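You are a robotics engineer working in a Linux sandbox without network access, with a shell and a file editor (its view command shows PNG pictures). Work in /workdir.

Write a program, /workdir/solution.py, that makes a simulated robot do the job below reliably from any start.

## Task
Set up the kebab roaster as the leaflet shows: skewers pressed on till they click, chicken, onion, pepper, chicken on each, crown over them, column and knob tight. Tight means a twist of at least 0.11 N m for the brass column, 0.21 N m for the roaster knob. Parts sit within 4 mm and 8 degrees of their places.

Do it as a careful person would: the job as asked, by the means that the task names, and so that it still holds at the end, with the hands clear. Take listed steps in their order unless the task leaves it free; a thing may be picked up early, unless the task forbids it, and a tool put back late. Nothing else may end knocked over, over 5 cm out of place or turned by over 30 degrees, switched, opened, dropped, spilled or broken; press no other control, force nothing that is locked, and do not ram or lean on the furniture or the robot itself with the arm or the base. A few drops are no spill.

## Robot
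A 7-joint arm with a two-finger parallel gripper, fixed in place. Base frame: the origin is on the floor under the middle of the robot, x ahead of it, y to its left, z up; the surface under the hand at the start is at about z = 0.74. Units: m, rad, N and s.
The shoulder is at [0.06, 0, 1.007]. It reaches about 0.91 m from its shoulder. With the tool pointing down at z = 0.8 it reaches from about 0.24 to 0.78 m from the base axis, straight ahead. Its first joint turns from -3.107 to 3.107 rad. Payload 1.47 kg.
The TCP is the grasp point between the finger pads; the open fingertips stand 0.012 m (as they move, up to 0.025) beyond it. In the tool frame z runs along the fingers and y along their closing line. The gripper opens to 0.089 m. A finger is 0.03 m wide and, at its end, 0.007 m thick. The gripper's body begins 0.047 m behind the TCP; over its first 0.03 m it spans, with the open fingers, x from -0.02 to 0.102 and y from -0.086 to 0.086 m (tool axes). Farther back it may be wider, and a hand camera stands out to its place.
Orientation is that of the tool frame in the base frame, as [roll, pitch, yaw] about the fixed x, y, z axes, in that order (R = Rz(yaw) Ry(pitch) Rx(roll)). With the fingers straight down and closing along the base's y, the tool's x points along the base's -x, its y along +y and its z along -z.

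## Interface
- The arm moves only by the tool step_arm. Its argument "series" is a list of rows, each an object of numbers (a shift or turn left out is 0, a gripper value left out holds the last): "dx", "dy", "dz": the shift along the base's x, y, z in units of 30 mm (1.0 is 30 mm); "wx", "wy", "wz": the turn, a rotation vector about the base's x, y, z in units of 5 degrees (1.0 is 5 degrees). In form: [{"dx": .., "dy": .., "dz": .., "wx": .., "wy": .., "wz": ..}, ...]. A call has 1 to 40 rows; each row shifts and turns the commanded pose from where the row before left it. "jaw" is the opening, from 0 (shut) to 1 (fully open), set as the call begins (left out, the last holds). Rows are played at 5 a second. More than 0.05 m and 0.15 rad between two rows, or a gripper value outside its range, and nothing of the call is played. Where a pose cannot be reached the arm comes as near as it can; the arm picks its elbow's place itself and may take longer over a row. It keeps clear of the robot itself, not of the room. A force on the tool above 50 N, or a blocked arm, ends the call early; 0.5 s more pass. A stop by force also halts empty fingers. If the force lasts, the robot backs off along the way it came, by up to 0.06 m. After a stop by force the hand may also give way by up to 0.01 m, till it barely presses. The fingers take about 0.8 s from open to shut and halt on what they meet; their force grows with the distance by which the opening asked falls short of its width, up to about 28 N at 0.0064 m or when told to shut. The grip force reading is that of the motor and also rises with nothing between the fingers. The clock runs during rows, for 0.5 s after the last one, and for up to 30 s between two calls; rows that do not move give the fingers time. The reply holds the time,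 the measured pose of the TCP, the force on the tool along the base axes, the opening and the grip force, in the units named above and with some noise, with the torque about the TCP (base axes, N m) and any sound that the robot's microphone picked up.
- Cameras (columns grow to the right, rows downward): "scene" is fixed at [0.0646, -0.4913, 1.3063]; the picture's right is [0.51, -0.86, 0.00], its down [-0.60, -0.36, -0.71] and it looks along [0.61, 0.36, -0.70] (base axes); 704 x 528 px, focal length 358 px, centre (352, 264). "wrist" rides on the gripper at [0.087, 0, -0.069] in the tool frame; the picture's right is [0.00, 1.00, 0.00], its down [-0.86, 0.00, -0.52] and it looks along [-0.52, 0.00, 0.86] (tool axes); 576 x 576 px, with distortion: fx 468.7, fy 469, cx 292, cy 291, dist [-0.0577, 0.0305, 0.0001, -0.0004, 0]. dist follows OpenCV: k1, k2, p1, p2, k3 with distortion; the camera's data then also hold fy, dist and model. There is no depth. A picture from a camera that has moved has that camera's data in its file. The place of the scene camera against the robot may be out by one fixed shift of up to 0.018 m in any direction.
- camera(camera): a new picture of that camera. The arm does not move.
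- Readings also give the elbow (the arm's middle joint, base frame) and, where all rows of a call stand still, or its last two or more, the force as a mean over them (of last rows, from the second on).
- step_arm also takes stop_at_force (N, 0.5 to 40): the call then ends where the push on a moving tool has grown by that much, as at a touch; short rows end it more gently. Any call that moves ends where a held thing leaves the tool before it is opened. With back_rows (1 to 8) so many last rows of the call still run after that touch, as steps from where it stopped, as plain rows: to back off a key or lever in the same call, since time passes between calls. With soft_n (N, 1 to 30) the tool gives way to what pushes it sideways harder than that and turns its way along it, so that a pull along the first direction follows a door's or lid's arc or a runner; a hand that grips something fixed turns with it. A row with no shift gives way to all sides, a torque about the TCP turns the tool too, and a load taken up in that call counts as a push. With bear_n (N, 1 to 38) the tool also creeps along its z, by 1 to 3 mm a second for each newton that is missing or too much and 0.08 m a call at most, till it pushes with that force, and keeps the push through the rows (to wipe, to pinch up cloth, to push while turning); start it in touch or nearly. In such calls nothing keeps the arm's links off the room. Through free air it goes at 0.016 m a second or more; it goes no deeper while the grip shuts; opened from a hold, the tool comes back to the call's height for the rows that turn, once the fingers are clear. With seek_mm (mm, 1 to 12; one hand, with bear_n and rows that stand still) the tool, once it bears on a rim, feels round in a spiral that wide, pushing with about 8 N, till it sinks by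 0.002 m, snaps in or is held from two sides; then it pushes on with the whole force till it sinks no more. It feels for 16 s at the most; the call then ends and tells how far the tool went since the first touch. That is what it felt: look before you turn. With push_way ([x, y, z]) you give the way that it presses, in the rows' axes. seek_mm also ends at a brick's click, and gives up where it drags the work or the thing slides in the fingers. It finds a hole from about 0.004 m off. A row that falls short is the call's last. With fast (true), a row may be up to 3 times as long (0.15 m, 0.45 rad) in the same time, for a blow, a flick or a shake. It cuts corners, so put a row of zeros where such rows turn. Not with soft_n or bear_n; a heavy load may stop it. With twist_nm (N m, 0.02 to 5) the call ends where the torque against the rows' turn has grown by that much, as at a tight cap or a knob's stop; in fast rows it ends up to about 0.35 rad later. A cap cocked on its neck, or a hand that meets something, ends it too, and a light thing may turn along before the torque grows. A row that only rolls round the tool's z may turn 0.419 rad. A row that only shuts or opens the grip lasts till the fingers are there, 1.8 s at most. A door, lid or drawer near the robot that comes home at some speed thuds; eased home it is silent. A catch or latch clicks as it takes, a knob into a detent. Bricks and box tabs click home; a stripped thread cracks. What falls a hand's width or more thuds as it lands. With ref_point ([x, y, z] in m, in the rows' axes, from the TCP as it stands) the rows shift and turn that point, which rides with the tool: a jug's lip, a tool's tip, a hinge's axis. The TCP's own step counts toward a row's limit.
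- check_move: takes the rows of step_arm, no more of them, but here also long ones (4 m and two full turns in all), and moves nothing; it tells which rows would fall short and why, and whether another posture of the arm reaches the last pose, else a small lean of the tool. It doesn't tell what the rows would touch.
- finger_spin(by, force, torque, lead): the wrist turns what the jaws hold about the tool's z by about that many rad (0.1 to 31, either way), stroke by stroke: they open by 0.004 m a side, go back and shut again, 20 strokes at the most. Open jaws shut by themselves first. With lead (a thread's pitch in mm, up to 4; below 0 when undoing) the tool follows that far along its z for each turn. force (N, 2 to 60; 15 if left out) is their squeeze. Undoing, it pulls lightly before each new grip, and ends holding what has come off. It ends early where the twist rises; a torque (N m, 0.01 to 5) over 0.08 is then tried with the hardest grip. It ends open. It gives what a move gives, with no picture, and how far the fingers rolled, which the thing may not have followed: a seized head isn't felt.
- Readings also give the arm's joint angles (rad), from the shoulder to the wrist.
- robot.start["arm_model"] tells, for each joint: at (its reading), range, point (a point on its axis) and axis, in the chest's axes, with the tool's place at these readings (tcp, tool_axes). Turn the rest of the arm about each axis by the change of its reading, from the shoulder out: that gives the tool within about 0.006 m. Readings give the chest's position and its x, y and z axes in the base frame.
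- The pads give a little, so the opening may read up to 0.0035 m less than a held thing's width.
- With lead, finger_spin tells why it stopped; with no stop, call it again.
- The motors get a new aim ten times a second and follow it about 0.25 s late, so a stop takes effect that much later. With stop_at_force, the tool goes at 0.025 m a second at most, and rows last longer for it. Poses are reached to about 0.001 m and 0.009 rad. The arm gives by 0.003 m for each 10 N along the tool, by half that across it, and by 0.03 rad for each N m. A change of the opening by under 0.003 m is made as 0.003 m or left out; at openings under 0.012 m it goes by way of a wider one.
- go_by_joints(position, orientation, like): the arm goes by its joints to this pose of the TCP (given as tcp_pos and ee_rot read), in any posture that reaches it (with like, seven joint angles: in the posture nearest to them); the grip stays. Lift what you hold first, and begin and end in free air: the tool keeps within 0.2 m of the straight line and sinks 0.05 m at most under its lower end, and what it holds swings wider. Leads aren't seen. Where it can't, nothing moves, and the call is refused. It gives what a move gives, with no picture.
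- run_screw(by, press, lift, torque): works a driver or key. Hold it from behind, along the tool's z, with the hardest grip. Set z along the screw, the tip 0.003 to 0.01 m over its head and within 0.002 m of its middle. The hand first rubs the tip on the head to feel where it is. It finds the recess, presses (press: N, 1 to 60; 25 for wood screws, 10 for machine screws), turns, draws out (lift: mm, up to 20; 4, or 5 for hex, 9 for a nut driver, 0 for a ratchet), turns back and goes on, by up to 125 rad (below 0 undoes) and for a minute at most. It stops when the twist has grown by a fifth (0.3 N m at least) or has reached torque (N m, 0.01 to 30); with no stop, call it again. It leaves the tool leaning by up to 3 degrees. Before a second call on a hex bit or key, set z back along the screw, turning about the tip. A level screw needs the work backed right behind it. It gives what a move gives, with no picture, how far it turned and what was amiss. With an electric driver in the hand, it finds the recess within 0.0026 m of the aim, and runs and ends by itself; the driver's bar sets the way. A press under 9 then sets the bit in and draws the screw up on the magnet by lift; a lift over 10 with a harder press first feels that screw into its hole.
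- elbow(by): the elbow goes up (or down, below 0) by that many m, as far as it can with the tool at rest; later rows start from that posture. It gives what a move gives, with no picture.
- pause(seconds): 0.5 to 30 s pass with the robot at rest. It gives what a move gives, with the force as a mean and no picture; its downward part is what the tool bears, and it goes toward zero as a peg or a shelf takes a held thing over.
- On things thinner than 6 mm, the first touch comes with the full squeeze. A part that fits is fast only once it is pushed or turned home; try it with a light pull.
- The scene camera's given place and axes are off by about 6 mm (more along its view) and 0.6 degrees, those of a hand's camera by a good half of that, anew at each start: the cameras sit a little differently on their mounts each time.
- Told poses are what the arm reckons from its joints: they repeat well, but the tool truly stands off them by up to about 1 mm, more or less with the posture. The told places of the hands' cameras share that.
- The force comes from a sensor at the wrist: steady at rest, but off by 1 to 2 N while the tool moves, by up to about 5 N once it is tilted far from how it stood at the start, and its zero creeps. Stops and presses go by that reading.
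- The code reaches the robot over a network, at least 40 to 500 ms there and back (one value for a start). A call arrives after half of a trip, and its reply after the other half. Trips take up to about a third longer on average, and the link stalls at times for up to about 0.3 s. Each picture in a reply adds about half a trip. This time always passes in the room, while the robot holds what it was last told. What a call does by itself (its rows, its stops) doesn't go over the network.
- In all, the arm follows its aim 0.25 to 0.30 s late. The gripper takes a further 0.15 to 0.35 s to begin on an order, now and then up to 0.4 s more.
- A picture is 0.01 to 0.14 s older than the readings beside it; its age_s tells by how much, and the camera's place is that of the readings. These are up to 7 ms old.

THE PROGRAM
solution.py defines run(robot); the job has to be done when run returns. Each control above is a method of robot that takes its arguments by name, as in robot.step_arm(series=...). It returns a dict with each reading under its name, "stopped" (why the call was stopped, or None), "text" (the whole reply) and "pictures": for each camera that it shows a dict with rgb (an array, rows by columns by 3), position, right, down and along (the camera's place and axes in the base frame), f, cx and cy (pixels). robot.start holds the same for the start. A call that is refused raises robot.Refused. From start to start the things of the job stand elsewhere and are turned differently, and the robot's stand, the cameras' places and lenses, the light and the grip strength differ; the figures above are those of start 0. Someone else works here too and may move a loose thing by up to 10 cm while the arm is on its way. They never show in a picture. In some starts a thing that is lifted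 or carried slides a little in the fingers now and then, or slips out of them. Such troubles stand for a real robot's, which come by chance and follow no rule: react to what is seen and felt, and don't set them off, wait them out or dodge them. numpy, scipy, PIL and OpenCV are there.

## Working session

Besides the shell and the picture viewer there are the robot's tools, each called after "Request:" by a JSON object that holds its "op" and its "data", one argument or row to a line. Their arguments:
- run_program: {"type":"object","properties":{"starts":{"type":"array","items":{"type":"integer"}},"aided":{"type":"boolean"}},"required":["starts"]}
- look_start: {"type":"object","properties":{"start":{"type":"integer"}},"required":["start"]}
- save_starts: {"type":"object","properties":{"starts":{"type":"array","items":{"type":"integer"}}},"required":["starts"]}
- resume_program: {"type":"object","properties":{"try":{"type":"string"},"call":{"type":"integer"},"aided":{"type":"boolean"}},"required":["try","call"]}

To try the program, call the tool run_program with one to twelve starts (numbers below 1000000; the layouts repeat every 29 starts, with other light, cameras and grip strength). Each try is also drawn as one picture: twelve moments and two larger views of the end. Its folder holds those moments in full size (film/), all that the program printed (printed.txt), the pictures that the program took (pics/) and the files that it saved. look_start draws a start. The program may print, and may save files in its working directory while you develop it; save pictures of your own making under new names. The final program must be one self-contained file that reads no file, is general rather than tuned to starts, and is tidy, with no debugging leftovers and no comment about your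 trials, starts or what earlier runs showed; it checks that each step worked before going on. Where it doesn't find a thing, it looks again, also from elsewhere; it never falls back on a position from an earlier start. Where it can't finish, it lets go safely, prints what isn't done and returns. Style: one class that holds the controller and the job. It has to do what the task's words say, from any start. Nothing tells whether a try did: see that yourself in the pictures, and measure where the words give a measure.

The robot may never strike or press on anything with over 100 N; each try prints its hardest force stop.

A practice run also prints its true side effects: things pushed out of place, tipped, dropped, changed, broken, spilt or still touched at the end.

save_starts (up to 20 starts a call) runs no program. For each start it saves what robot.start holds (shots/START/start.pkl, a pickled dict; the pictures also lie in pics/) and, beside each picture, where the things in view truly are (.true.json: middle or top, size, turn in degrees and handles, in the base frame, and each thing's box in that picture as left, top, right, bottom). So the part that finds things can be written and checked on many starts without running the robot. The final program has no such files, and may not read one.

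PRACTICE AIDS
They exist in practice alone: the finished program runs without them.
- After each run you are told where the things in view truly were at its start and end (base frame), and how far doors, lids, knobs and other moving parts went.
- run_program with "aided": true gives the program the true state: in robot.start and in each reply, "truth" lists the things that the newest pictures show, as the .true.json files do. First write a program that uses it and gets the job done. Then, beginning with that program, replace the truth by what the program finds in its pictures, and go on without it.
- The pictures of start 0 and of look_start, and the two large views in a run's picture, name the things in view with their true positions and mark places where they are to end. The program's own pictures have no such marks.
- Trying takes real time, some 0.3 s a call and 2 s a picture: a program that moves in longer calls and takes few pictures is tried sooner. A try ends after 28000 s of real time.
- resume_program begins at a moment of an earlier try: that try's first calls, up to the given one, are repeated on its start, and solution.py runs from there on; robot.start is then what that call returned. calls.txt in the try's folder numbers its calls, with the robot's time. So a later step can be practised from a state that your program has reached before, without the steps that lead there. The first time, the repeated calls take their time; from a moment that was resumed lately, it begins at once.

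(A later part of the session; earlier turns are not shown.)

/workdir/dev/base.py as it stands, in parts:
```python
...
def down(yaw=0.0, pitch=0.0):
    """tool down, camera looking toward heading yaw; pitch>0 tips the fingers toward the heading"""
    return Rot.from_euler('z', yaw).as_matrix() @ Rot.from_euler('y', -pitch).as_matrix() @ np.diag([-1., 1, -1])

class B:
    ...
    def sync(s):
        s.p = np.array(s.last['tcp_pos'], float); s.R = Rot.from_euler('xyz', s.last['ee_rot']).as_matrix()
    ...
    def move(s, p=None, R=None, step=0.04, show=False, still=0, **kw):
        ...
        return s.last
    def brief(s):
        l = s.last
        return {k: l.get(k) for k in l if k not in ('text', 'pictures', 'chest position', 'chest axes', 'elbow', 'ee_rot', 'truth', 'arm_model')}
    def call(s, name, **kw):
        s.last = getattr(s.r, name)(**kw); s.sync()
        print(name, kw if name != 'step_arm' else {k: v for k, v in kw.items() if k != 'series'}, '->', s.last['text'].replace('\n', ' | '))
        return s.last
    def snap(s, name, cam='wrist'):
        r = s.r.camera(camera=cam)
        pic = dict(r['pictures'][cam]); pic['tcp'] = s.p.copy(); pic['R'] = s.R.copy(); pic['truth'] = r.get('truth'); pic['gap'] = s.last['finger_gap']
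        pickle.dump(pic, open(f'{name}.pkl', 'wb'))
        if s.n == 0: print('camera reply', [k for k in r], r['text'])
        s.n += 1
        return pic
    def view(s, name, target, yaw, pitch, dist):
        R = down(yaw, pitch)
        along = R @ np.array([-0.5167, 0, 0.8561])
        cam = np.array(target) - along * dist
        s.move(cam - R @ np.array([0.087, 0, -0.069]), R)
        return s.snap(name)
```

Request:
{"op": "run_program", "data": {
  "starts": [0],
  "aided": true
}}

```text
start 0: the program ran to its end; ended at 33 s after 30 calls; force stops 0; side effects: none; picture: runs/003_start0/film.png
truly, at the start (base frame, m): roaster pan middle [0.47, -0.08, 0.766], turned -89.0 degrees; chicken chunk middle [0.407, 0.196, 0.765], turned 10.0 degrees; onion round middle [0.646, 0.134, 0.756], turned -99.0 degrees; green pepper chunk middle [0.58, 0.127, 0.759], turned -89.0 degrees; chicken chunk middle [0.629, -0.05, 0.765], turned -20.0 degrees; chicken chunk middle [0.306, 0.143, 0.765], turned 177.0 degrees; onion round middle [0.522, 0.143, 0.76], turned 108.0 degrees; green pepper chunk middle [0.578, 0.205, 0.759], turned -89.0 degrees; chicken chunk middle [0.457, 0.13, 0.765], turned -115.0 degrees; chicken chunk middle [0.314, 0.053, 0.765], turned 76.0 degrees; onion round middle [0.487, 0.265, 0.76], turned 7.0 degrees; green pepper chunk middle [0.577, 0.283, 0.759], turned -89.0 degrees; chicken chunk middle [0.408, 0.356, 0.759], turned 19.0 degrees; three-armed crown middle [0.366, -0.433, 0.759], turned -169.0 degrees; upright skewer middle [0.349, -0.288, 0.821], turned -89.0 degrees; upright skewer middle [0.424, -0.287, 0.821], turned -89.0 degrees
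truly, at the end (base frame, m): roaster pan middle [0.47, -0.08, 0.766], turned -89.0 degrees; chicken chunk middle [0.407, 0.196, 0.765], turned 10.0 degrees; onion round middle [0.646, 0.134, 0.756], turned -99.0 degrees; green pepper chunk middle [0.58, 0.127, 0.759], turned -89.0 degrees; chicken chunk middle [0.629, -0.05, 0.765], turned -20.0 degrees; chicken chunk middle [0.306, 0.143, 0.765], turned 177.0 degrees; onion round middle [0.522, 0.143, 0.76], turned 108.0 degrees; green pepper chunk middle [0.578, 0.205, 0.759], turned -89.0 degrees; chicken chunk middle [0.457, 0.13, 0.765], turned -115.0 degrees; chicken chunk middle [0.314, 0.053, 0.765], turned 76.0 degrees; onion round middle [0.487, 0.265, 0.76], turned 7.0 degrees; green pepper chunk middle [0.577, 0.283, 0.759], turned -89.0 degrees; chicken chunk middle [0.408, 0.356, 0.759], turned 19.0 degrees; three-armed crown middle [0.366, -0.433, 0.759], turned -169.0 degrees; upright skewer middle [0.349, -0.288, 0.821], turned -89.0 degrees; upright skewer middle [0.424, -0.287, 0.821], turned -89.0 degrees
0.042, 0.013], 'yaw': -99.0, 'tilt': 27, 'foot_top_z': [0.739, 0.773]}, {'name': 'green pepper chunk', 'centre': [0.58, 0.127, 0.759], 'size': [0.038, 0.038, 0.011], 'yaw': -89.0, 'tilt': 0, 'foot_top_z': [0.754, 0.765]}, {'name': 'chicken chunk', 'centre': [0.629, -0.05, 0.765], 'size': [0.042, 0.038, 0.022], 'yaw': -20.0, 'tilt': 0, 'foot_top_z': [0.754, 0.776]}, {'name': 'chicken chunk', 'centre': [0.306, 0.143, 0.765], 'size': [0.042, 0.038, 0.022], 'yaw': 177.0, 'tilt': 0, 'foot_top_z': [0.754, 0.776]}, {'name': 'onion round', 'centre': [0.522, 0.143, 0.76], 'size': [0.044, 0.042, 0.013], 'yaw': 108.0, 'tilt': 0, 'foot_top_z': [0.754, 0.767]}, {'name': 'green pepper chunk', 'centre': [0.578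, 0.205, 0.759], 'size': [0.038, 0.038, 0.011], 'yaw': -89.0, 'tilt': 0, 'foot_top_z': [0.754, 0.765]}, {'name': 'chicken chunk', 'centre': [0.457, 0.13, 0.765], 'size': [0.042, 0.038, 0.022], 'yaw': -115.0, 'tilt': 0, 'foot_top_z': [0.754, 0.776]}, {'name': 'chicken chunk', 'centre': [0.314, 0.053, 0.765], 'size': [0.042, 0.038, 0.022], 'yaw': 76.0, 'tilt': 0, 'foot_top_z': [0.754, 0.776]}, {'name': 'onion round', 'centre': [0.487, 0.265, 0.76], 'size': [0.044, 0.042, 0.013], 'yaw': 7.0, 'tilt': 0, 'foot_top_z': [0.754, 0.767]}, {'name': 'green pepper chunk', 'centre': [0.577, 0.283, 0.759], 'size': [0.038, 0.038, 0.011], 'yaw': -89.0, 'tilt': 0, 'foot_top_z': [0.754, 0.765]}, {'name': 'chicken chunk', 'centre': [0.408, 0.356, 0.759], 'size': [0.042, 0.038, 0.022], 'yaw': 19.0, 'tilt': 90, 'foot_top_z': [0.739, 0.779]}, {'name': 'three-armed crown', 'centre': [0.366, -0.433, 0.759], 'size': [0.135, 0.12, 0.01], 'yaw': -169.0, 'tilt': 0, 'foot_top_z': [0.754, 0.764]}, {'name': 'upright skewer', 'centre': [0.349, -0.288, 0.821], 'size': [0.024, 0.024, 0.135], 'yaw': -89.0, 'tilt': 0, 'foot_top_z': [0.754, 0.889]}, {'name': 'upright skewer', 'centre': [0.424, -0.287, 0.821], 'size': [0.024, 0.024, 0.135], 'yaw': -89.0, 'tilt': 0, 'foot_top_z': [0.754, 0.889]}]
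move [ 0.5  -0.43  1.  ] {} -> {'stopped': None, 'clock': 33.2, 'tcp_pos': [0.5068, -0.4228, 0.9051], 'ft_force': [0.1, -0.1, -0.1], 'wrist_torque': [0.01, 0.01, -0.01], 'finger_gap': 0.0887, 'gripper_force': 0.0, 'joint angles': [-3.061, -1.227, 1.546, 1.478, 1.353, 1.632, 2.332], 'out of reach, approached as far as the arm can': 'row 1 (row 1: joint 1 at its end (1 is at the shoulder); short by 0.016 m and 0.105 rad)', "joints allow a turn about the tool's z of": [0.698, -5.411]} err [  6.8   7.2 -94.9] 34.76
```

```bash
cd /workdir && ls -R runs/003_start0 | head -80; cut -c1-700 runs/003_start0/printed.txt; cat runs/003_start0/calls.txt | cut -c1-200 | head
```

```text
runs/003_start0:
calls.txt
cr1.pkl
film
film.png
kn1.pkl
leaf0.pkl
leaf1.pkl
leaf2.pkl
leaf3.pkl
leaf4.pkl
pan1.pkl
pan2.pkl
pics
printed.txt
sk1.pkl
sk2.pkl
sk3.pkl
solution.py

runs/003_start0/film:
00_0s.png
01_7s.png
02_7s.png
03_14s.png
04_14s.png
05_20s.png
06_20s.png
07_25s.png
08_25s.png
09_30s.png
10_30s.png
11_33s.png

runs/003_start0/pics:
000_scene.json
000_scene.png
000_wrist.json
000_wrist.png
003_wrist.json
003_wrist.png
005_wrist.json
005_wrist.png
008_wrist.json
008_wrist.png
010_wrist.json
010_wrist.png
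012_wrist.json
012_wrist.png
016_wrist.json
016_wrist.png
018_wrist.json
018_wrist.png
022_wrist.json
022_wrist.png
024_wrist.json
024_wrist.png
028_wrist.json
028_wrist.png
030_wrist.json
030_wrist.png
034_wrist.json
034_wrist.png
[{'name': 'roaster pan', 'centre': [0.47, -0.08, 0.766], 'size': [0.296, 0.226, 0.024], 'yaw': -89.0, 'tilt': 0, 'foot_top_z': [0.754, 0.778]}, {'name': 'chicken chunk', 'centre': [0.407, 0.196, 0.765], 'size': [0.042, 0.038, 0.022], 'yaw': 10.0, 'tilt': 0, 'foot_top_z': [0.754, 0.776]}, {'name': 'onion round', 'centre': [0.646, 0.134, 0.756], 'size': [0.044, 0.042, 0.013], 'yaw': -99.0, 'tilt': 27, 'foot_top_z': [0.739, 0.773]}, {'name': 'green pepper chunk', 'centre': [0.58, 0.127, 0.759], 'size': [0.038, 0.038, 0.011], 'yaw': -89.0, 'tilt': 0, 'foot_top_z': [0.754, 0.765]}, {'name': 'chicken chunk', 'centre': [0.629, -0.05, 0.765], 'size': [0.042, 0.038, 0.022], 'yaw': -20.0, 'tilt': 0, '
move [ 0.45 -0.06  1.05] {} -> {'stopped': None, 'clock': 1.1, 'tcp_pos': [0.4501, -0.0602, 1.0504], 'ft_force': [0.2, 0.1, 0.0], 'wrist_torque': [-0.02, 0.03, 0.0], 'finger_gap': 0.0887, 'gripper_force': 0.1, 'joint angles': [-1.663, -0.867, 1.023, 2.04, 0.71, 1.63, 2.342], "joints allow a turn about the tool's z of": [1.047, -5.934]} err [ 0.1 -0.2  0.4] 0.24
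clock: 1.1
tcp_pos: [0.4501, -0.0602, 1.0504]
ee_rot: [3.141, 0.002, -3.138]
ft_force: [0.2, 0.1, 0.0]
wrist_torque: [-0.02, 0.03, 0.0]
finger_gap: 0.0887
gripper_force: 0.1
joint angles: [-1.663, -0.867, 1.023, 2.04, 0.71, 1.63, 2.342]
elbow: [0.1238, 0.2011, 1.2168]
joints allow a turn about the tool's z of: [1.047, -5.934]
chest position: [-0.0, -0.0002, 1.007]
chest axes: [[1.0, 0.0, 0.0], [0.0, 1.0, 0.0], [0.0, 0.0, 1.0]]
['stopped', 'text', 'clock', 'tcp_pos', 'ee_rot', 'ft_force', 'wrist_torque', 'finger_gap', 'gripper_force', 'joint angles', 'elbow', "joints allow a turn about the tool's z of", 'chest position', 'chest axes', 'truth', 'pictures'] []
move [ 0.5584 -0.05    1.0424] {} -> {'stopped': None, 'clock': 2.6, 'tcp_pos': [0.5583, -0.0509, 1.0427], 'ft_force': [-0.1, 0.2, 0.5], 'wrist_torque': [-0.03, -0.01, -0.02], 'finger_gap': 0.0887, 'gripper_force': 0.0, 'joint angles': [-1.625, -0.92, 1.112, 2.18, 1.168, 1.18, 2.269], "joints allow a turn about the tool's z of": [0.873, -5.934]} err [-0.1 -0.9  0.3] 0.75
camera reply ['stopped', 'text', 'taken', 'truth', 'pictures'] taken
move [0.6821 0.04   1.032 ] {} -> {'stopped': None, 'clock': 4.5, 'tcp_pos': [0.683, 0.0403, 1.0302], 'ft_force': [-0.2, -0.5, 0.3], 'wrist_torque': [0.04, -0.01, 0.03], 'finger_gap': 0.0887, 'gripper_force': 0.1, 'joint angles': [-1.888, -0.96, 1.457, 1.772, 1.23, 1.124, 2.529], "joints allow a turn about the tool's z of": [0.524, -6.109]} err [ 0.9  0.3 -1.8] 0.11
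move [ 0.6821 -0.14    1.032 ] {} -> {'stopped': None, 'clock': 7.3, 'tcp_pos': [0.6809, -0.139, 1.0323], 'ft_force': [-0.1, 0.2, 0.5], 'wrist_torque': [-0.05, 0.01, -0.02], 'finger_gap': 0.0887, 'gripper_force': 0.0, 'joint angles': [-2.276, -0.846, 1.555, 1.705, 1.244, 1.162, 2.225], "joints allow a turn about the tool's z of": [0.873, -5.585]} err [-1.2  1.   0.3] 0.3
move [ 0.6528 -0.14    0.9413] {} -> {'stopped': None, 'clock': 10.0, 'tcp_pos': [0.653, -0.1402, 0.9429], 'ft_force': [0.1, -0.1, 0.4], 'wrist_torque': [0.0, 0.03, 0.0], 'finger_gap': 0.0887, 'gripper_force': 0.0, 'joint angles': [-2.26, -0.906, 1.641, 1.848, 1.272, 1.103, 2.154], "joints allow a turn about the tool's z of": [0.873, -5.585]} err [ 0.2 -0.2  1.6] 0.35
move [0.6528 0.04   0.9413] {} -> {'stopped': None, 'clock': 12.1, 'tcp_pos': [0.6529, 0.039, 0.9414], 'ft_force': [0.0, -0.2, 0.4], 'wrist_torque': [0.01, 0.0, -0.01], 'finger_gap': 0.0887, 'gripper_force': 0.2, 'joint angles': [-1.852, -0.995, 1.56, 1.923, 1.267, 1.065, 2.473], "joints allow a turn about the tool's z of": [0.524, -6.109]} err [ 0.1 -1.   0.1] 0.08
move [ 0.47 -0.08  0.98] {} -> {'stopped': None, 'clock': 14.3, 'tcp_pos': [0.4694, -0.0794, 0.9795], 'ft_force': [0.1, 0.2, 0.4], 'wrist_torque': [-0.02, 0.03, 0.0], 'finger_gap': 0.0887, 'gripper_force': 0.0, 'joint angles': [-1.756, -0.866, 1.196, 2.14, 0.805, 1.459, 2.297], "joints allow a turn about the tool's z of": [0.873, -5.934]} err [-0.6  0.6 -0.5] 0.52
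move [ 0.4692 -0.08    0.8365] {} -> {'stopped': None, 'clock': 15.8, 'tcp_pos': [0.4693, -0.0802, 0.8367], 'ft_force': [0.1, 0.0, 0.4], 'wrist_torque': [-0.01, 0.02, 0.0], 'finger_gap': 0.0887, 'gripper_force': 0.0, 'joint angles': [-1.864, -0.925, 1.546, 2.323, 1.052, 1.166, 2.201], "joints allow a turn about the tool's z of": [0.873, -5.934]} err [ 0.1 -0.2  0.2] 0.32
move [ 0.4326 -0.08    0.8268] {} -> {'stopped': None, 'clock': 17.7, 'tcp_pos': [0.433, -0.0802, 0.8266], 'ft_force': [0.2, -0.2, 0.5], 'wrist_torque': [0.02, 0.05, 0.0], 'finger_gap': 0.0887, 'gripper_force': 0.1, 'joint angles': [-1.484, -0.859, 1.408, 2.773, 1.745, 0.798, 1.702], "joints allow a turn about the tool's z of": [1.396, -1.222]} err [ 0.4 -0.2 -0.2] 0.22
move [ 0.47 -0.08  1.  ] {} -> {'stopped': None, 'clock': 19.7, 'tcp_pos': [0.4697, -0.0806, 0.9996], 'ft_force': [0.0, 0.2, 0.3], 'wrist_torque': [-0.02, -0.01, 0.0], 'finger_gap': 0.0887, 'gripper_force': 0.1, 'joint angles': [-1.728, -0.812, 1.168, 2.098, 0.733, 1.466, 2.335], "joints allow a turn about the tool's z of": [1.047, -5.934]} err [-0.3 -0.6 -0.4] 0.29
move [ 0.5    -0.2064  0.9219] {} -> {'stopped': None, 'clock': 22.3, 'tcp_pos': [0.4909, -0.1726, 0.9432], 'ft_force': [-1.0, 0.3, -0.3], 'wrist_torque': [-0.06, -0.13, 0.06], 'finger_gap': 0.0887, 'gripper_force': 0.0, 'joint angles': [-2.293, -2.028, 0.916, 2.189, 1.552, 1.963, 3.065], 'out of reach, approached as far as the arm can': 'row 9 (row 9: joint 2, 7 at its end (1 is at the shoulder); short by 0.004 m and 0.052 rad)', "joints allow a turn about the tool's z of": [0.0, -6.109]} err [-9.1 33.8 21.3] 25.62
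move [ 0.56   -0.2276  0.8912] {} -> {'stopped': None, 'clock': 23.6, 'tcp_pos': [0.4916, -0.1732, 0.9436], 'ft_force': [-0.1, -0.3, 0.1], 'wrist_torque': [0.05, -0.01, 0.0], 'finger_gap': 0.0887, 'gripper_force': 0.0, 'joint angles': [-2.299, -2.019, 0.918, 2.185, 1.553, 1.965, 3.06], 'out of reach, approached as far as the arm can': 'row 1 (row 1: joint 2, 7 at its end (1 is at the shoulder); short by 0.025 m and 0.122 rad)', "joints allow a turn about the tool's z of": [0.0, -6.109]} err [-68.4  54.4  52.4] 30.69
move [ 0.5 -0.2  1. ] {} -> {'stopped': None, 'clock': 24.8, 'tcp_pos': [0.4913, -0.1733, 0.9457], 'ft_force': [0.3, -0.3, 0.0], 'wrist_torque': [0.03, 0.06, -0.02], 'finger_gap': 0.0887, 'gripper_force': 0.2, 'joint angles': [-2.3, -2.014, 0.915, 2.182, 1.548, 1.965, 3.058], 'out of reach, approached as far as the arm can': 'row 1 (row 1: joint 2, 7 at its end (1 is at the shoulder); short by 0.011 m and 0.105 rad)', "joints allow a turn about the tool's z of": [0.0, -6.109]} err [ -8.7  26.7 -54.3] 33.56
move [ 0.5    -0.2303  1.0334] {} -> {'stopped': None, 'clock': 25.8, 'tcp_pos': [0.4914, -0.1744, 0.9485], 'ft_force': [0.1, -0.1, 0.3], 'wrist_torque': [0.03, 0.03, -0.01], 'finger_gap': 0.0887, 'gripper_force': 0.1, 'joint angles': [-2.33, -2.019, 0.89, 2.168, 1.552, 1.995, 3.058], 'out of reach, approached as far as the arm can': 'row 1 (row 1: joint 2, 7 at its end (1 is at the shoulder); short by 0.018 m and 0.105 rad)', "joints allow a turn about the tool's z of": [0.0, -6.109]} err [ -8.6  55.9 -84.9] 33.05
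move [ 0.366  -0.4235  0.9595] {} -> {'stopped': None, 'clock': 28.4, 'tcp_pos': [0.3819, -0.3897, 0.9578], 'ft_force': [0.4, -0.1, 0.0], 'wrist_torque': [0.01, 0.05, 0.01], 'finger_gap': 0.0887, 'gripper_force': 0.0, 'joint angles': [-3.061, -1.122, 1.422, 1.609, 1.096, 1.902, 3.06], 'out of reach, approached as far as the arm can': 'row 7 (row 7: joint 1, 7 at its end (1 is at the shoulder); short by 0.037 m and 0.105 rad)', "joints allow a turn about the tool's z of": [0.0, -6.283]} err [15.9 33.8 -1.7] 5.89
move [ 0.6  -0.43  1.  ] {} -> {'stopped': None, 'clock': 29.9, 'tcp_pos': [0.404, -0.3935, 0.9626], 'ft_force': [0.6, -0.4, 0.0], 'wrist_torque': [0.04, 0.07, 0.0], 'finger_gap': 0.0887, 'gripper_force': 0.1, 'joint angles': [-3.058, -0.976, 1.566, 1.555, 0.974, 1.775, 3.018], 'out of reach, approached as far as the arm can': 'row 2 (row 2: joint 1, 7 at its end (1 is at the shoulder); short by 0.017 m and 0.122 rad)', "joints allow a turn about the tool's z of": [0.0, -6.109]} err [-196.    36.5  -37.4] 78.16
move [ 0.5891 -0.45    0.8495] {} -> {'stopped': None, 'clock': 32.0, 'tcp_pos': [0.5066, -0.4233, 0.9005], 'ft_force': [0.3, 0.2, 0.4], 'wrist_torque': [-0.03, 0.05, -0.01], 'finger_gap': 0.0887, 'gripper_force': 0.0, 'joint angles': [-3.056, -1.237, 1.548, 1.489, 1.361, 1.625, 2.351], 'out of reach, approached as far as the arm can': 'row 7 (row 7: joint 1 at its end (1 is at the shoulder); short by 0.02 m and 0.122 rad)', "joints allow a turn about the tool's z of": [0.698, -5.411]} err [-82.5  26.7  51. ] 37.09
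[{'name': 'roaster pan', 'centre': [0.47, -0.08, 0.766], 'size': [0.296, 0.226, 0.024], 'yaw': -89.0, 'tilt': 0, 'foot_top_z': [0.754, 0.778]}, {'name': 'chicken chunk', 'centre': [0.407, 0.196, 0.765], 'size': [0.042, 0.038, 0.022], 'yaw': 10.0, 'tilt': 0, 'foot_top_z': [0.754, 0.776]}, {'name': 'onion round', 'centre': [0.646, 0.134, 0.756], 'size': [0.044, 0.042, 0.013], 'yaw': -99.0, 'tilt': 27, 'foot_top_z': [0.739, 0.773]}, {'name': 'green pepper chunk', 'centre': [0.58, 0.127, 0.759], 'size': [0.038, 0.038, 0.011], 'yaw': -89.0, 'tilt': 0, 'foot_top_z': [0.754, 0.765]}, {'name': 'chicken chunk', 'centre': [0.629, -0.05, 0.765], 'size': [0.042, 0.038, 0.022], 'yaw': -20.0, 'tilt': 0, '
move [ 0.5  -0.43  1.  ] {} -> {'stopped': None, 'clock': 33.2, 'tcp_pos': [0.5068, -0.4228, 0.9051], 'ft_force': [0.1, -0.1, -0.1], 'wrist_torque': [0.01, 0.01, -0.01], 'finger_gap': 0.0887, 'gripper_force': 0.0, 'joint angles': [-3.061, -1.227, 1.546, 1.478, 1.353, 1.632, 2.332], 'out of reach, approached as far as the arm can': 'row 1 (row 1: joint 1 at its end (1 is at the shoulder); short by 0.016 m and 0.105 rad)', "joints allow a turn about the tool's z of": [0.698, -5.411]} err [  6.8   7.2 -94.9] 34.76
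1 1.1 s step_arm
2 2.6 s step_arm
3 2.8 s camera
4 4.5 s step_arm
5 4.7 s camera
6 7.3 s step_arm
7 7.5 s camera
8 10.0 s step_arm
9 10.2 s camera
10 12.1 s step_arm
```

View /workdir/runs/003_start0/film.png

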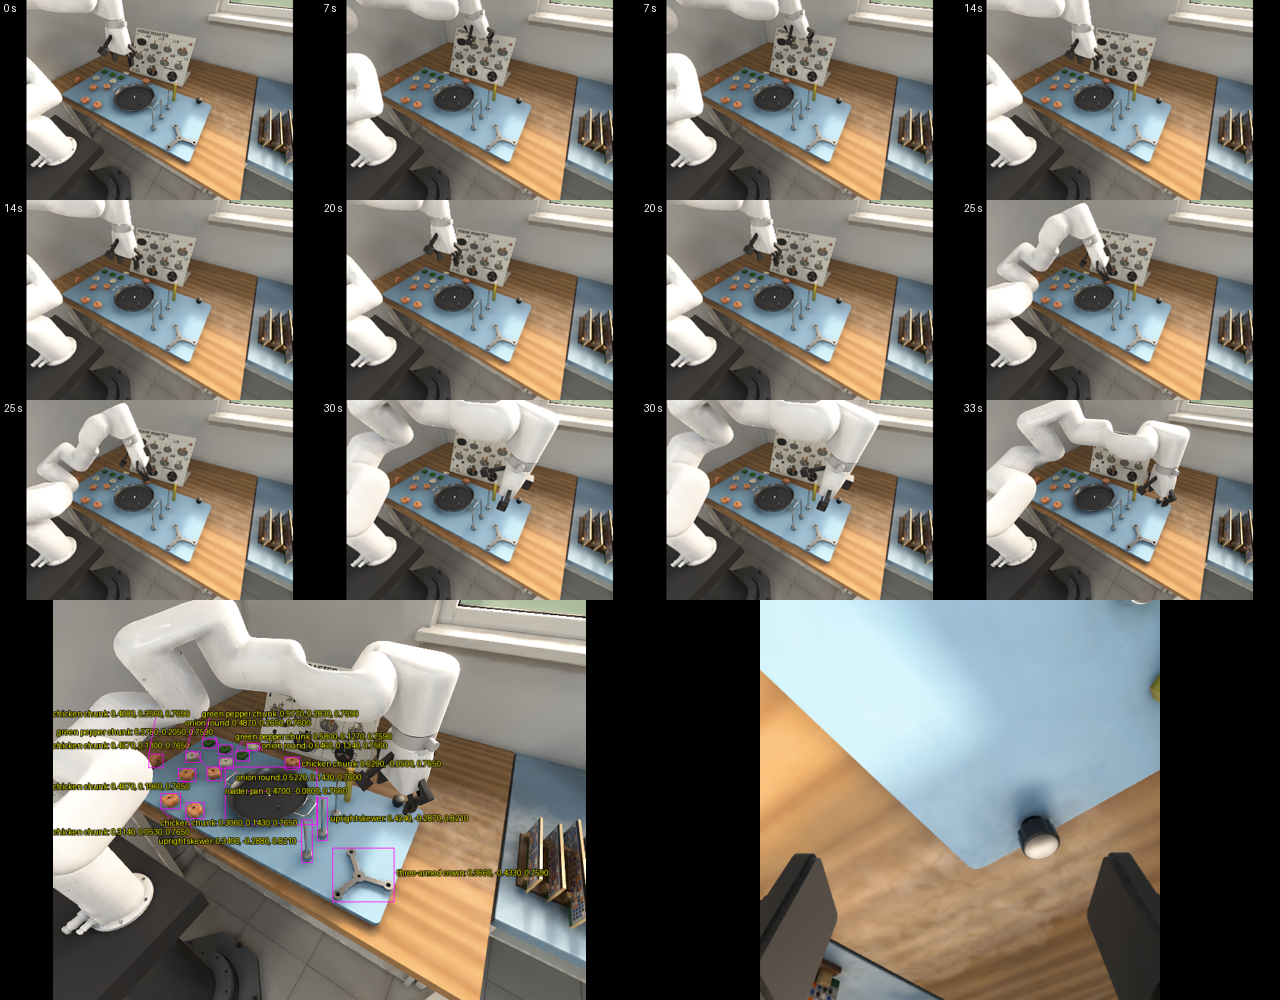

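```bash
cd /workdir && cat > dev/mont.py <<'E'
import sys,pickle,numpy as np,cv2
# usage: mont.py out cols scale files...
out=sys.argv[1]; cols=int(sys.argv[2]); sc=float(sys.argv[3]); ims=[]
for f in sys.argv[4:]:
    if f.endswith('.pkl'): im=pickle.load(open(f,'rb'))['rgb'][:,:,::-1]
    else: im=cv2.imread(f)
    if im.shape[0]==im.shape[1]: im=im[::-1,::-1]
    im=cv2.resize(im,None,fx=sc,fy=sc,interpolation=cv2.INTER_CUBIC if sc>1 else cv2.INTER_AREA)
    cv2.putText(im,f.split('/')[-1][:-4],(5,18),0,0.6,(0,0,255),2)
    ims.append(im)
while len(ims)%cols: ims.append(ims[0]*0)
cv2.imwrite(out,np.vstack([np.hstack(ims[i:i+cols]) for i in range(0,len(ims),cols)]))
E
R=runs/003_start0; python3 dev/mont.py tmp/a.png 3 1 $R/leaf1.pkl $R/leaf2.pkl $R/pan1.pkl $R/leaf4.pkl $R/leaf3.pkl $R/pan2.pkl;  python3 dev/mont.py tmp/b.png 3 1 $R/sk1.pkl $R/cr1.pkl $R/leaf0.pkl
```

```text
(no output)
```

View /workdir/tmp/a.png

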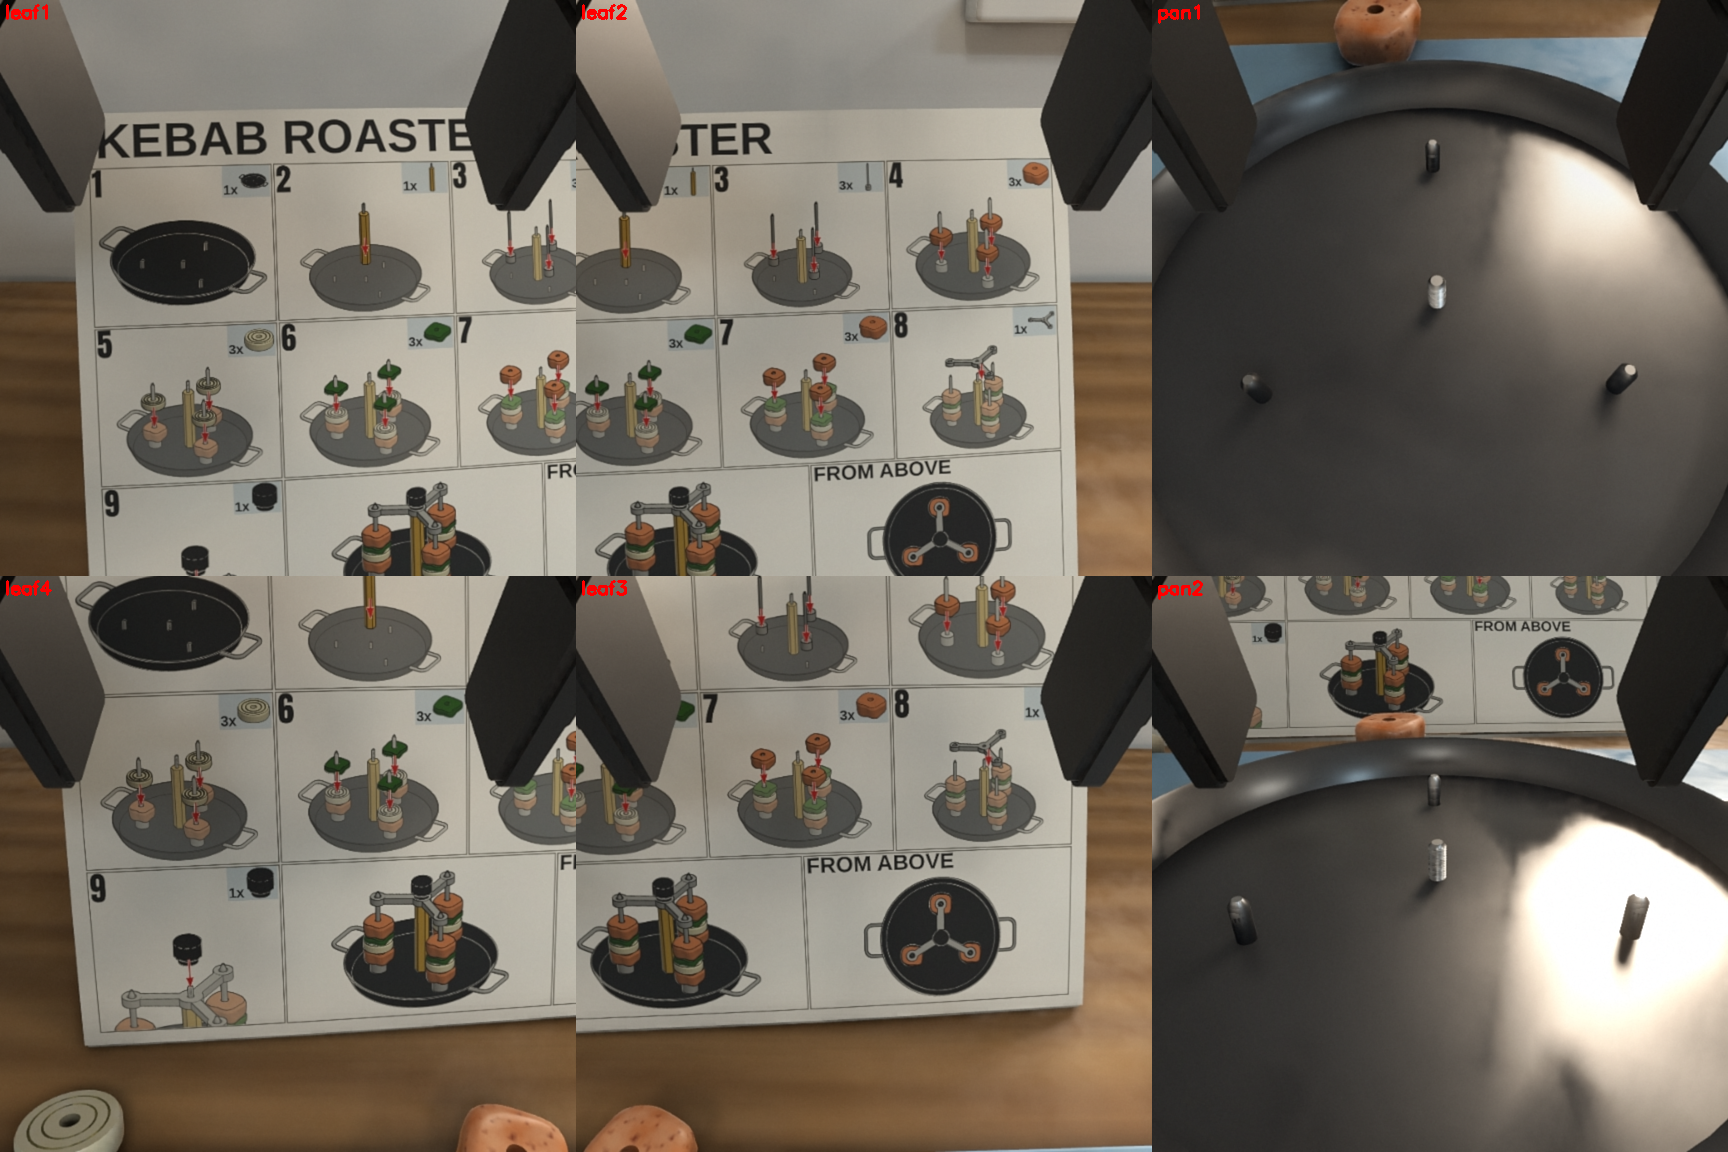

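View /workdir/tmp/b.png

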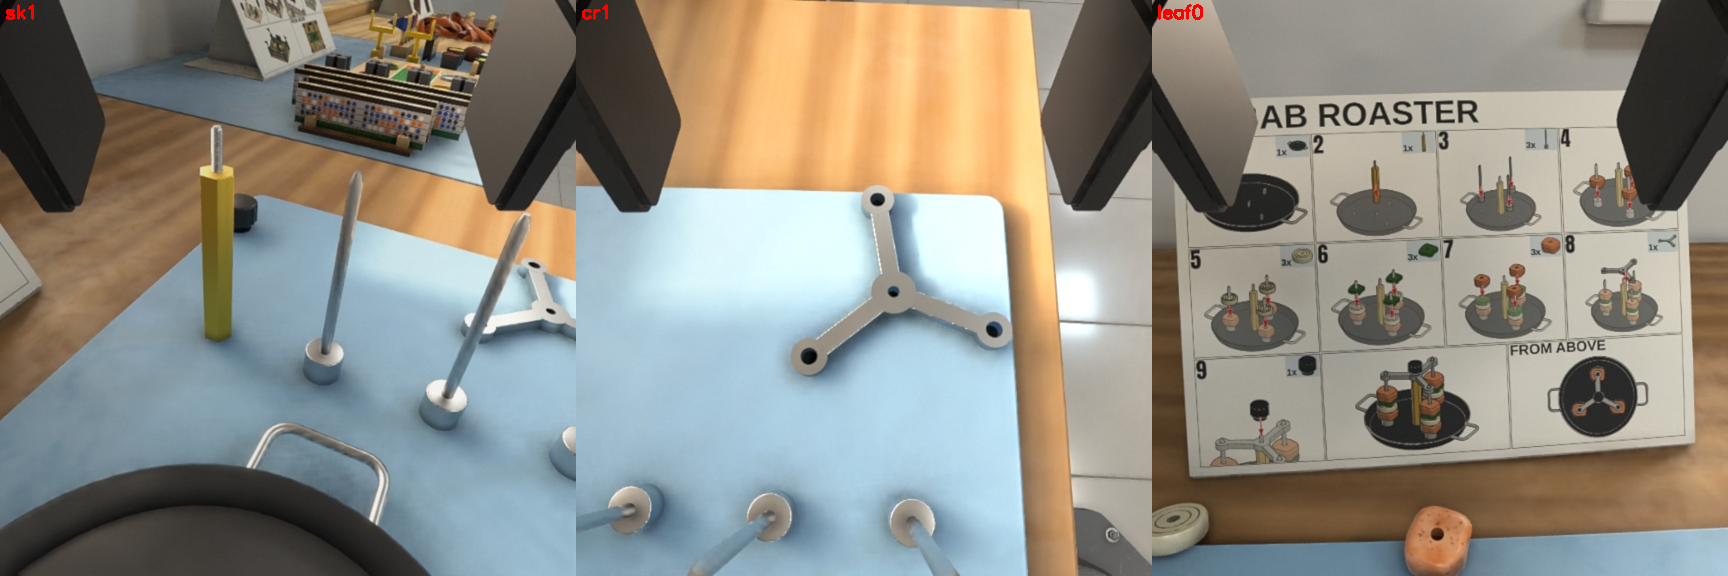

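```bash
cd /workdir
cat > dev/kin.py <<'E'
import numpy as np, pickle
from scipy.spatial.transform import Rotation as Rot
class Arm:
    def __init__(s,start):
        m=start['arm_model']; s.at=np.array(m['at']); s.rng=np.array(m['range']); s.pt=np.array(m['point']); s.ax=np.array(m['axis']); s.ax/=np.linalg.norm(s.ax,axis=1)[:,None]
        s.tcp=np.array(m['tcp']); s.T=np.array(m['tool_axes']).T; s.chest=np.array(start['chest position'])
    def fk(s,q):
        R=np.eye(3); t=s.chest.copy(); P=[];A=[]
        for i in range(7):
            P.append(R@s.pt[i]+t); A.append(R@s.ax[i])
            Ri=Rot.from_rotvec(s.ax[i]*(q[i]-s.at[i])).as_matrix()
            t=t+R@(s.pt[i]-Ri@s.pt[i]); R=R@Ri
        return R@s.tcp+t,R@s.T,np.array(P),np.array(A)
    def ik(s,p,R,q,fix=(2,)):
        q=np.array(q,float)
        for it in range(100):
            pp,RR,P,A=s.fk(q)
            e=np.r_[p-pp,0.3*Rot.from_matrix(R@RR.T).as_rotvec()]
            if np.linalg.norm(e)<1e-5: break
            J=np.vstack([np.cross(A,pp-P).T,0.3*A.T]); J[:,list(fix)]=0
            dq=J.T@np.linalg.solve(J@J.T+1e-4*np.eye(6),e)
            q=np.clip(q+dq*min(1,0.3/np.abs(dq).max()),s.rng[:,0],s.rng[:,1])
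        return q,np.linalg.norm(e)
if __name__=='__main__':
    from base import down
    np.set_printoptions(precision=3,suppress=True,linewidth=200)
    for k in range(29):
        d=pickle.load(open(f'shots/{k}/start.pkl','rb')); print(k,d['joint angles'],d['elbow'])
    a=Arm(d)
    print(*a.fk(np.zeros(7)),sep='\n')
    for r in (0.25,0.3,0.4,0.5,0.6,0.7,0.75,0.78,0.8,0.85):
        for z in (0.76,0.92,1.05):
            q,e=a.ik(np.array([r,0,z]),down(0),[0,0.3,0,1.2,0,1,0]); print(r,z,q,round(e,4),a.fk(q)[2][3])
E
python3 dev/kin.py
```

```text
0 [-1.681, -0.909, 1.133, 2.15, 0.798, 1.515, 2.321] [0.131, 0.211, 1.205]
1 [-0.749, -0.234, 0.379, 2.032, 0.089, 1.328, 2.738] [0.058, 0.0279, 1.303]
2 [0.984, -0.314, -0.37, 2.053, -0.113, 1.384, -2.492] [0.052, -0.0469, 1.301]
3 [0.925, -0.239, 0.007, 2.107, 0.0, 1.276, -2.21] [0.049, -0.0149, 1.3041]
4 [1.127, -0.506, -0.014, 2.443, -0.007, 1.206, -2.023] [0.02, -0.087, 1.2888]
5 [-1.646, -0.845, 1.075, 2.063, 0.719, 1.573, 2.384] [0.1211, 0.1988, 1.22]
6 [0.979, -0.143, 0.007, 2.098, 0.002, 1.187, -2.157] [0.0661, 0.009, 1.304]
7 [1.772, 0.126, 0.01, 1.583, -0.002, 1.435, -1.36] [0.0419, 0.0869, 1.2909]
8 [1.035, 0.007, 0.049, 1.824, 0.0, 1.309, -2.058] [0.086, 0.0478, 1.3]
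9 [1.419, -0.44, 0.003, 2.155, 0.002, 1.426, -1.719] [0.048, -0.076, 1.2939]
10 [-1.36, -0.798, 0.787, 2.049, 0.538, 1.7, 2.471] [0.0581, 0.1881, 1.2379]
11 [1.19, -0.593, -0.552, 2.138, -0.298, 1.529, -2.41] [0.038, -0.128, 1.275]
12 [1.515, -0.187, 0.009, 1.948, 0.002, 1.382, -1.618] [0.0589, -0.0029, 1.3049]
13 [1.545, 0.094, 0.002, 1.688, 0.002, 1.361, -1.593] [0.062, 0.08, 1.294]
14 [0.429, 0.026, 0.166, 1.918, -0.003, 1.197, -2.545] [0.11, 0.0328, 1.2991]
15 [1.223, -0.194, 0.012, 2.124, 0.002, 1.211, -1.908] [0.0581, -0.0039, 1.3051]
16 [1.005, -0.433, 0.028, 2.22, 0.01, 1.354, -2.114] [0.018, -0.0629, 1.295]
17 [1.477, -0.796, -0.986, 2.241, -0.648, 1.443, -2.386] [0.086, -0.1919, 1.2329]
18 [1.487, -0.01, 0.002, 1.824, 0.0, 1.328, -1.653] [0.064, 0.049, 1.3009]
19 [0.534, 0.007, 0.031, 1.693, 0.0, 1.442, -2.576] [0.1061, 0.0289, 1.3001]
20 [0.948, -0.127, 0.01, 2.04, 0.002, 1.229, -2.183] [0.068, 0.0119, 1.304]
21 [1.955, -0.183, 0.021, 2.016, 0.003, 1.309, -1.168] [0.0599, -0.002, 1.305]
22 [-1.695, -0.763, 0.904, 2.023, 0.578, 1.639, 2.236] [0.1229, 0.172, 1.2408]
23 [0.681, -0.168, -0.049, 1.988, -0.009, 1.319, -2.506] [0.064, 0.0001, 1.3049]
24 [1.025, -0.353, -0.005, 2.192, -0.002, 1.302, -2.121] [0.033, -0.0452, 1.3]
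25 [1.571, -0.522, -1.023, 2.152, -0.456, 1.309, -2.402] [0.1051, -0.122, 1.2748]
26 [1.421, -0.744, -0.944, 2.04, -0.581, 1.592, -2.529] [0.0758, -0.1802, 1.2439]
27 [-0.623, -0.374, 0.124, 2.077, 0.044, 1.433, 2.628] [0.0161, 0.04, 1.2989]
28 [1.759, 0.093, 0.009, 1.854, 0.0, 1.197, -1.372] [0.0452, 0.078, 1.2941]
[-0.041  0.     1.889]
[[-1.  0. -0.]
 [-0. -1. -0.]
 [-0. -0.  1.]]
[[ 0.06   0.     1.007]
 [ 0.06   0.     1.007]
 [ 0.06   0.     1.3  ]
 [ 0.112  0.     1.3  ]
 [ 0.035  0.     1.642]
 [ 0.035  0.     1.642]
 [-0.041  0.     1.739]]
[[ 0.  0.  1.]
 [ 0.  1.  0.]
 [ 0.  0.  1.]
 [-0.  1. -0.]
 [-0.  0.  1.]
 [-0.  1.  0.]
 [-0. -0.  1.]]
0.25 0.76 [-0.002 -0.516  0.     3.159  0.008  0.427 -3.054] 0.0562 [-0.039  0.     1.288]
0.25 0.92 [-0.001 -1.094  0.     2.949 -0.     1.287 -3.054] 0.0264 [-0.176  0.     1.188]
0.25 1.05 [-0.001 -1.03   0.     2.553 -0.     1.619 -3.054] 0.0264 [-0.164  0.     1.203]
0.3 0.76 [-0.001 -0.255  0.     3.057 -0.001  0.34  -3.054] 0.0262 [0.037 0.    1.304]
0.3 0.92 [-0.001 -0.818  0.     2.838 -0.     1.122 -3.054] 0.0264 [-0.118  0.     1.246]
0.3 1.05 [-0.001 -0.838  0.     2.475 -0.     1.505 -3.054] 0.0264 [-0.123  0.     1.242]
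0.4 0.76 [-0.     0.049  0.     2.718 -0.001  0.375 -3.054] 0.0261 [0.127 0.    1.297]
0.4 0.92 [-0.    -0.385  0.     2.562 -0.     0.964 -3.054] 0.0263 [-0.002  0.     1.298]
0.4 1.05 [-0.    -0.474  0.     2.253 -0.     1.363 -3.054] 0.0263 [-0.027  0.     1.292]
0.5 0.76 [-0.     0.292  0.     2.36  -0.     0.49  -3.054] 0.0262 [0.194 0.    1.272]
0.5 0.92 [-0.    -0.042  0.     2.231 -0.     0.953 -3.054] 0.0263 [0.1   0.    1.302]
0.5 1.05 [-0.    -0.133  0.     1.948 -0.     1.327 -3.054] 0.0263 [0.073 0.    1.304]
0.6 0.76 [-0.     0.536  0.     1.953 -0.     0.652 -3.054] 0.0262 [0.255 0.    1.232]
0.6 0.92 [-0.     0.275  0.     1.831 -0.     1.036 -3.054] 0.0263 [0.19  0.    1.275]
0.6 1.05 [-0.     0.213  0.     1.538 -0.     1.39  -3.054] 0.0263 [0.173 0.    1.282]
0.7 0.76 [-0.     0.829  0.     1.436 -0.     0.877 -3.054] 0.0262 [0.311 0.    1.166]
0.7 0.92 [-0.     0.635  0.     1.287 -0.     1.22  -3.054] 0.0262 [0.276 0.    1.212]
0.7 1.05 [-0.     0.689  0.     0.825 -0.     1.628 -3.054] 0.0263 [0.287 0.    1.2  ]
0.75 0.76 [-0.     1.037  0.     1.058 -0.     1.047 -3.054] 0.0262 [0.339 0.    1.111]
0.75 0.92 [-0.     0.912  0.     0.819 -0.     1.411 -3.054] 0.0262 [0.324 0.    1.145]
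0.75 1.05 [-0.001  0.975  0.     0.357  0.001  1.788 -3.054] 0.0394 [ 0.332 -0.     1.128]
0.78 0.76 [-0.     1.266  0.     0.637 -0.     1.239 -3.054] 0.0262 [0.355 0.    1.045]
0.78 0.92 [-0.     1.185  0.     0.337  0.     1.612 -3.054] 0.0309 [ 0.351 -0.     1.069]
0.78 1.05 [-0.001  1.086  0.     0.183  0.001  1.835 -3.054] 0.0572 [ 0.344 -0.     1.097]
0.8 0.76 [-0.     1.368  0.     0.45   0.     1.316 -3.054] 0.0314 [ 0.357 -0.     1.015]
0.8 0.92 [-0.     1.081  0.     0.542  0.001  1.501 -3.054] 0.0415 [ 0.343 -0.     1.098]
0.8 1.05 [-0.001  0.842  0.     0.657  0.002  1.577 -3.054] 0.0689 [ 0.313 -0.     1.163]
0.85 0.76 [-0.001  1.256  0.     0.669  0.002  1.151 -3.054] 0.0609 [ 0.355 -0.     1.048]
0.85 0.92 [-0.001  1.267  0.     0.23   0.002  1.601 -3.054] 0.0791 [ 0.355 -0.     1.045]
0.85 1.05 [-0.002  0.987  0.     0.435  0.004  1.618 -3.054] 0.1077 [ 0.333 -0.     1.125]
```

```bash
cd /workdir && python3 - <<'E'
s=open('dev/base.py').read()
s=s.replace("    def brief(s):","""    def polar(s, p, R):
        az = np.arctan2(p[1], p[0] - 0.06)
        Rl = Rot.from_euler('z', -az).as_matrix() @ R
        up = -Rl[:, 2]; ax = np.cross([0, 0, 1.], up); n = np.linalg.norm(ax)
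        sw = ax / n * np.arctan2(n, up[2]) if n > 1e-9 else np.zeros(3)
        f = -(Rot.from_rotvec(-sw).as_matrix() @ Rl)[:, 0]
        return np.array([az, np.hypot(p[0] - 0.06, p[1]), p[2], np.arctan2(f[1], f[0]) % (2 * np.pi), sw[0], sw[1]])
    def unpolar(s, c):
        return (np.array([0.06 + c[1] * np.cos(c[0]), c[1] * np.sin(c[0]), c[2]]),
                Rot.from_euler('z', c[0]).as_matrix() @ Rot.from_rotvec([c[4], c[5], 0]).as_matrix() @ down(c[3]))
    def travel(s, p, R, still=2, **kw):
        a = s.polar(s.p, s.R); b = s.polar(p, R)
        h = np.pi - s.last['joint angles'][6]
        a[3] += np.round((h - a[3]) / 2 / np.pi) * 2 * np.pi
        n = 1
        while True:
            P = [s.unpolar(a + (b - a) * t) for t in np.linspace(0, 1, n + 1)]
            D = [(P[i + 1][0] - P[i][0], Rot.from_matrix(P[i + 1][1] @ P[i][1].T).as_rotvec()) for i in range(n)]
            if max(np.linalg.norm(d) for d, w in D) < 0.045 and max(np.linalg.norm(w) for d, w in D) < 0.145: break
            n += 1
        rows = [dict(zip(['dx', 'dy', 'dz', 'wx', 'wy', 'wz'], map(float, np.r_[d / 0.03, np.degrees(w) / 5]))) for d, w in D] + [dict(dx=0)] * still
        for i in range(0, len(rows), 40):
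            s.last = s.r.step_arm(series=rows[i:i + 40], **kw)
            if s.last['stopped']: break
        s.sync()
        print('travel', np.round(p, 4), kw, '->', s.brief(), 'err', np.round((s.p - p) * 1000, 1), round(np.degrees(Rot.from_matrix(R @ s.R.T).magnitude()), 2))
    def brief(s):""")
s=s.replace("s.move(cam - R @","s.travel(cam - R @")
s=s.replace("'truth', 'arm_model')}","'truth', 'arm_model') and not k.startswith('joints allow') and l[k] is not None}")
open('dev/base.py','w').write(s)
E
cat > dev/e2.py <<'E'
def run(robot):
    b = B(robot); pi = np.pi
    b.travel([0.45, -0.06, 1.05], down(pi), still=0)
    b.call('pause', seconds=1)
    b.call('step_arm', series=[dict(dy=1.5)] * 3)
    b.call('step_arm', series=[dict(dy=-1.5)] * 3)
    b.call('step_arm', series=[dict(dy=0)] * 3)
    b.call('pause', seconds=1)
    b.call('go_by_joints', position=[0.45, -0.06, 1.05], orientation=list(Rot.from_matrix(down(pi)).as_euler('xyz')), like=[-0.15, -0.3, 0, 2.1, 0, 1.35, 0])
    b.snap('g0', 'scene')
    for i, (yaw, pitch, d) in enumerate([(pi, 0, 0.25), (pi / 3, 0, 0.25), (2 * pi / 3, 0.3, 0.2), (pi, -0.5, 0.25), (4 * pi / 3, 0.3, 0.2), (5 * pi / 3 - 0.2, 0, 0.2), (3 * pi / 2, 0.6, 0.2)]):
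        b.view(f'pan{i}', [0.47, -0.08, 0.76], yaw, pitch, d)
    b.move(b.p + [0, 0, 0.15])
    for i, (yaw, pitch, d) in enumerate([(3 * pi / 2 - 0.2, 0.6, 0.26), (3 * pi / 2 - 0.2, 0.0, 0.3), (pi, 0, 0.3), (pi / 2, 0.0, 0.3), (pi / 2, 0.5, 0.3)]):
        b.view(f'col{i}', [0.55, -0.287, 0.83], yaw, pitch, d)
        if i > 0: b.snap(f'g{i}', 'scene')
    for i, (yaw, pitch, d) in enumerate([(pi / 2, 0.0, 0.3), (pi, -0.5, 0.3), (3 * pi / 2 - 0.5, -0.2, 0.3)]):
        b.view(f'cr{i}', [0.366, -0.433, 0.76], yaw, pitch, d)
        b.snap(f'h{i}', 'scene')
    for i, (yaw, pitch, d) in enumerate([(pi, 0, 0.3), (pi / 2, 0.0, 0.2), (0.2, 0.0, 0.17), (0.2, 0.5, 0.17)]):
        b.view(f'kn{i}', [0.60, -0.435, 0.765], yaw, pitch, d)
    b.move(b.p + [0, 0, 0.2])
    b.travel([0.45, 0.1, 1.0], down(pi / 2))
    for i, (yaw, pitch, d) in enumerate([(pi / 2, 0.0, 0.3), (pi, 0, 0.3), (3 * pi / 2, 0, 0.3), (3 * pi / 2, 0.4, 0.2), (pi, -0.5, 0.25), (pi, -0.5, 0.55)]):
        b.view(f'fo{i}', [0.5, 0.17, 0.76], yaw, pitch, d)
E
cat dev/base.py dev/e2.py > solution.py
```

```text
(no output)
```

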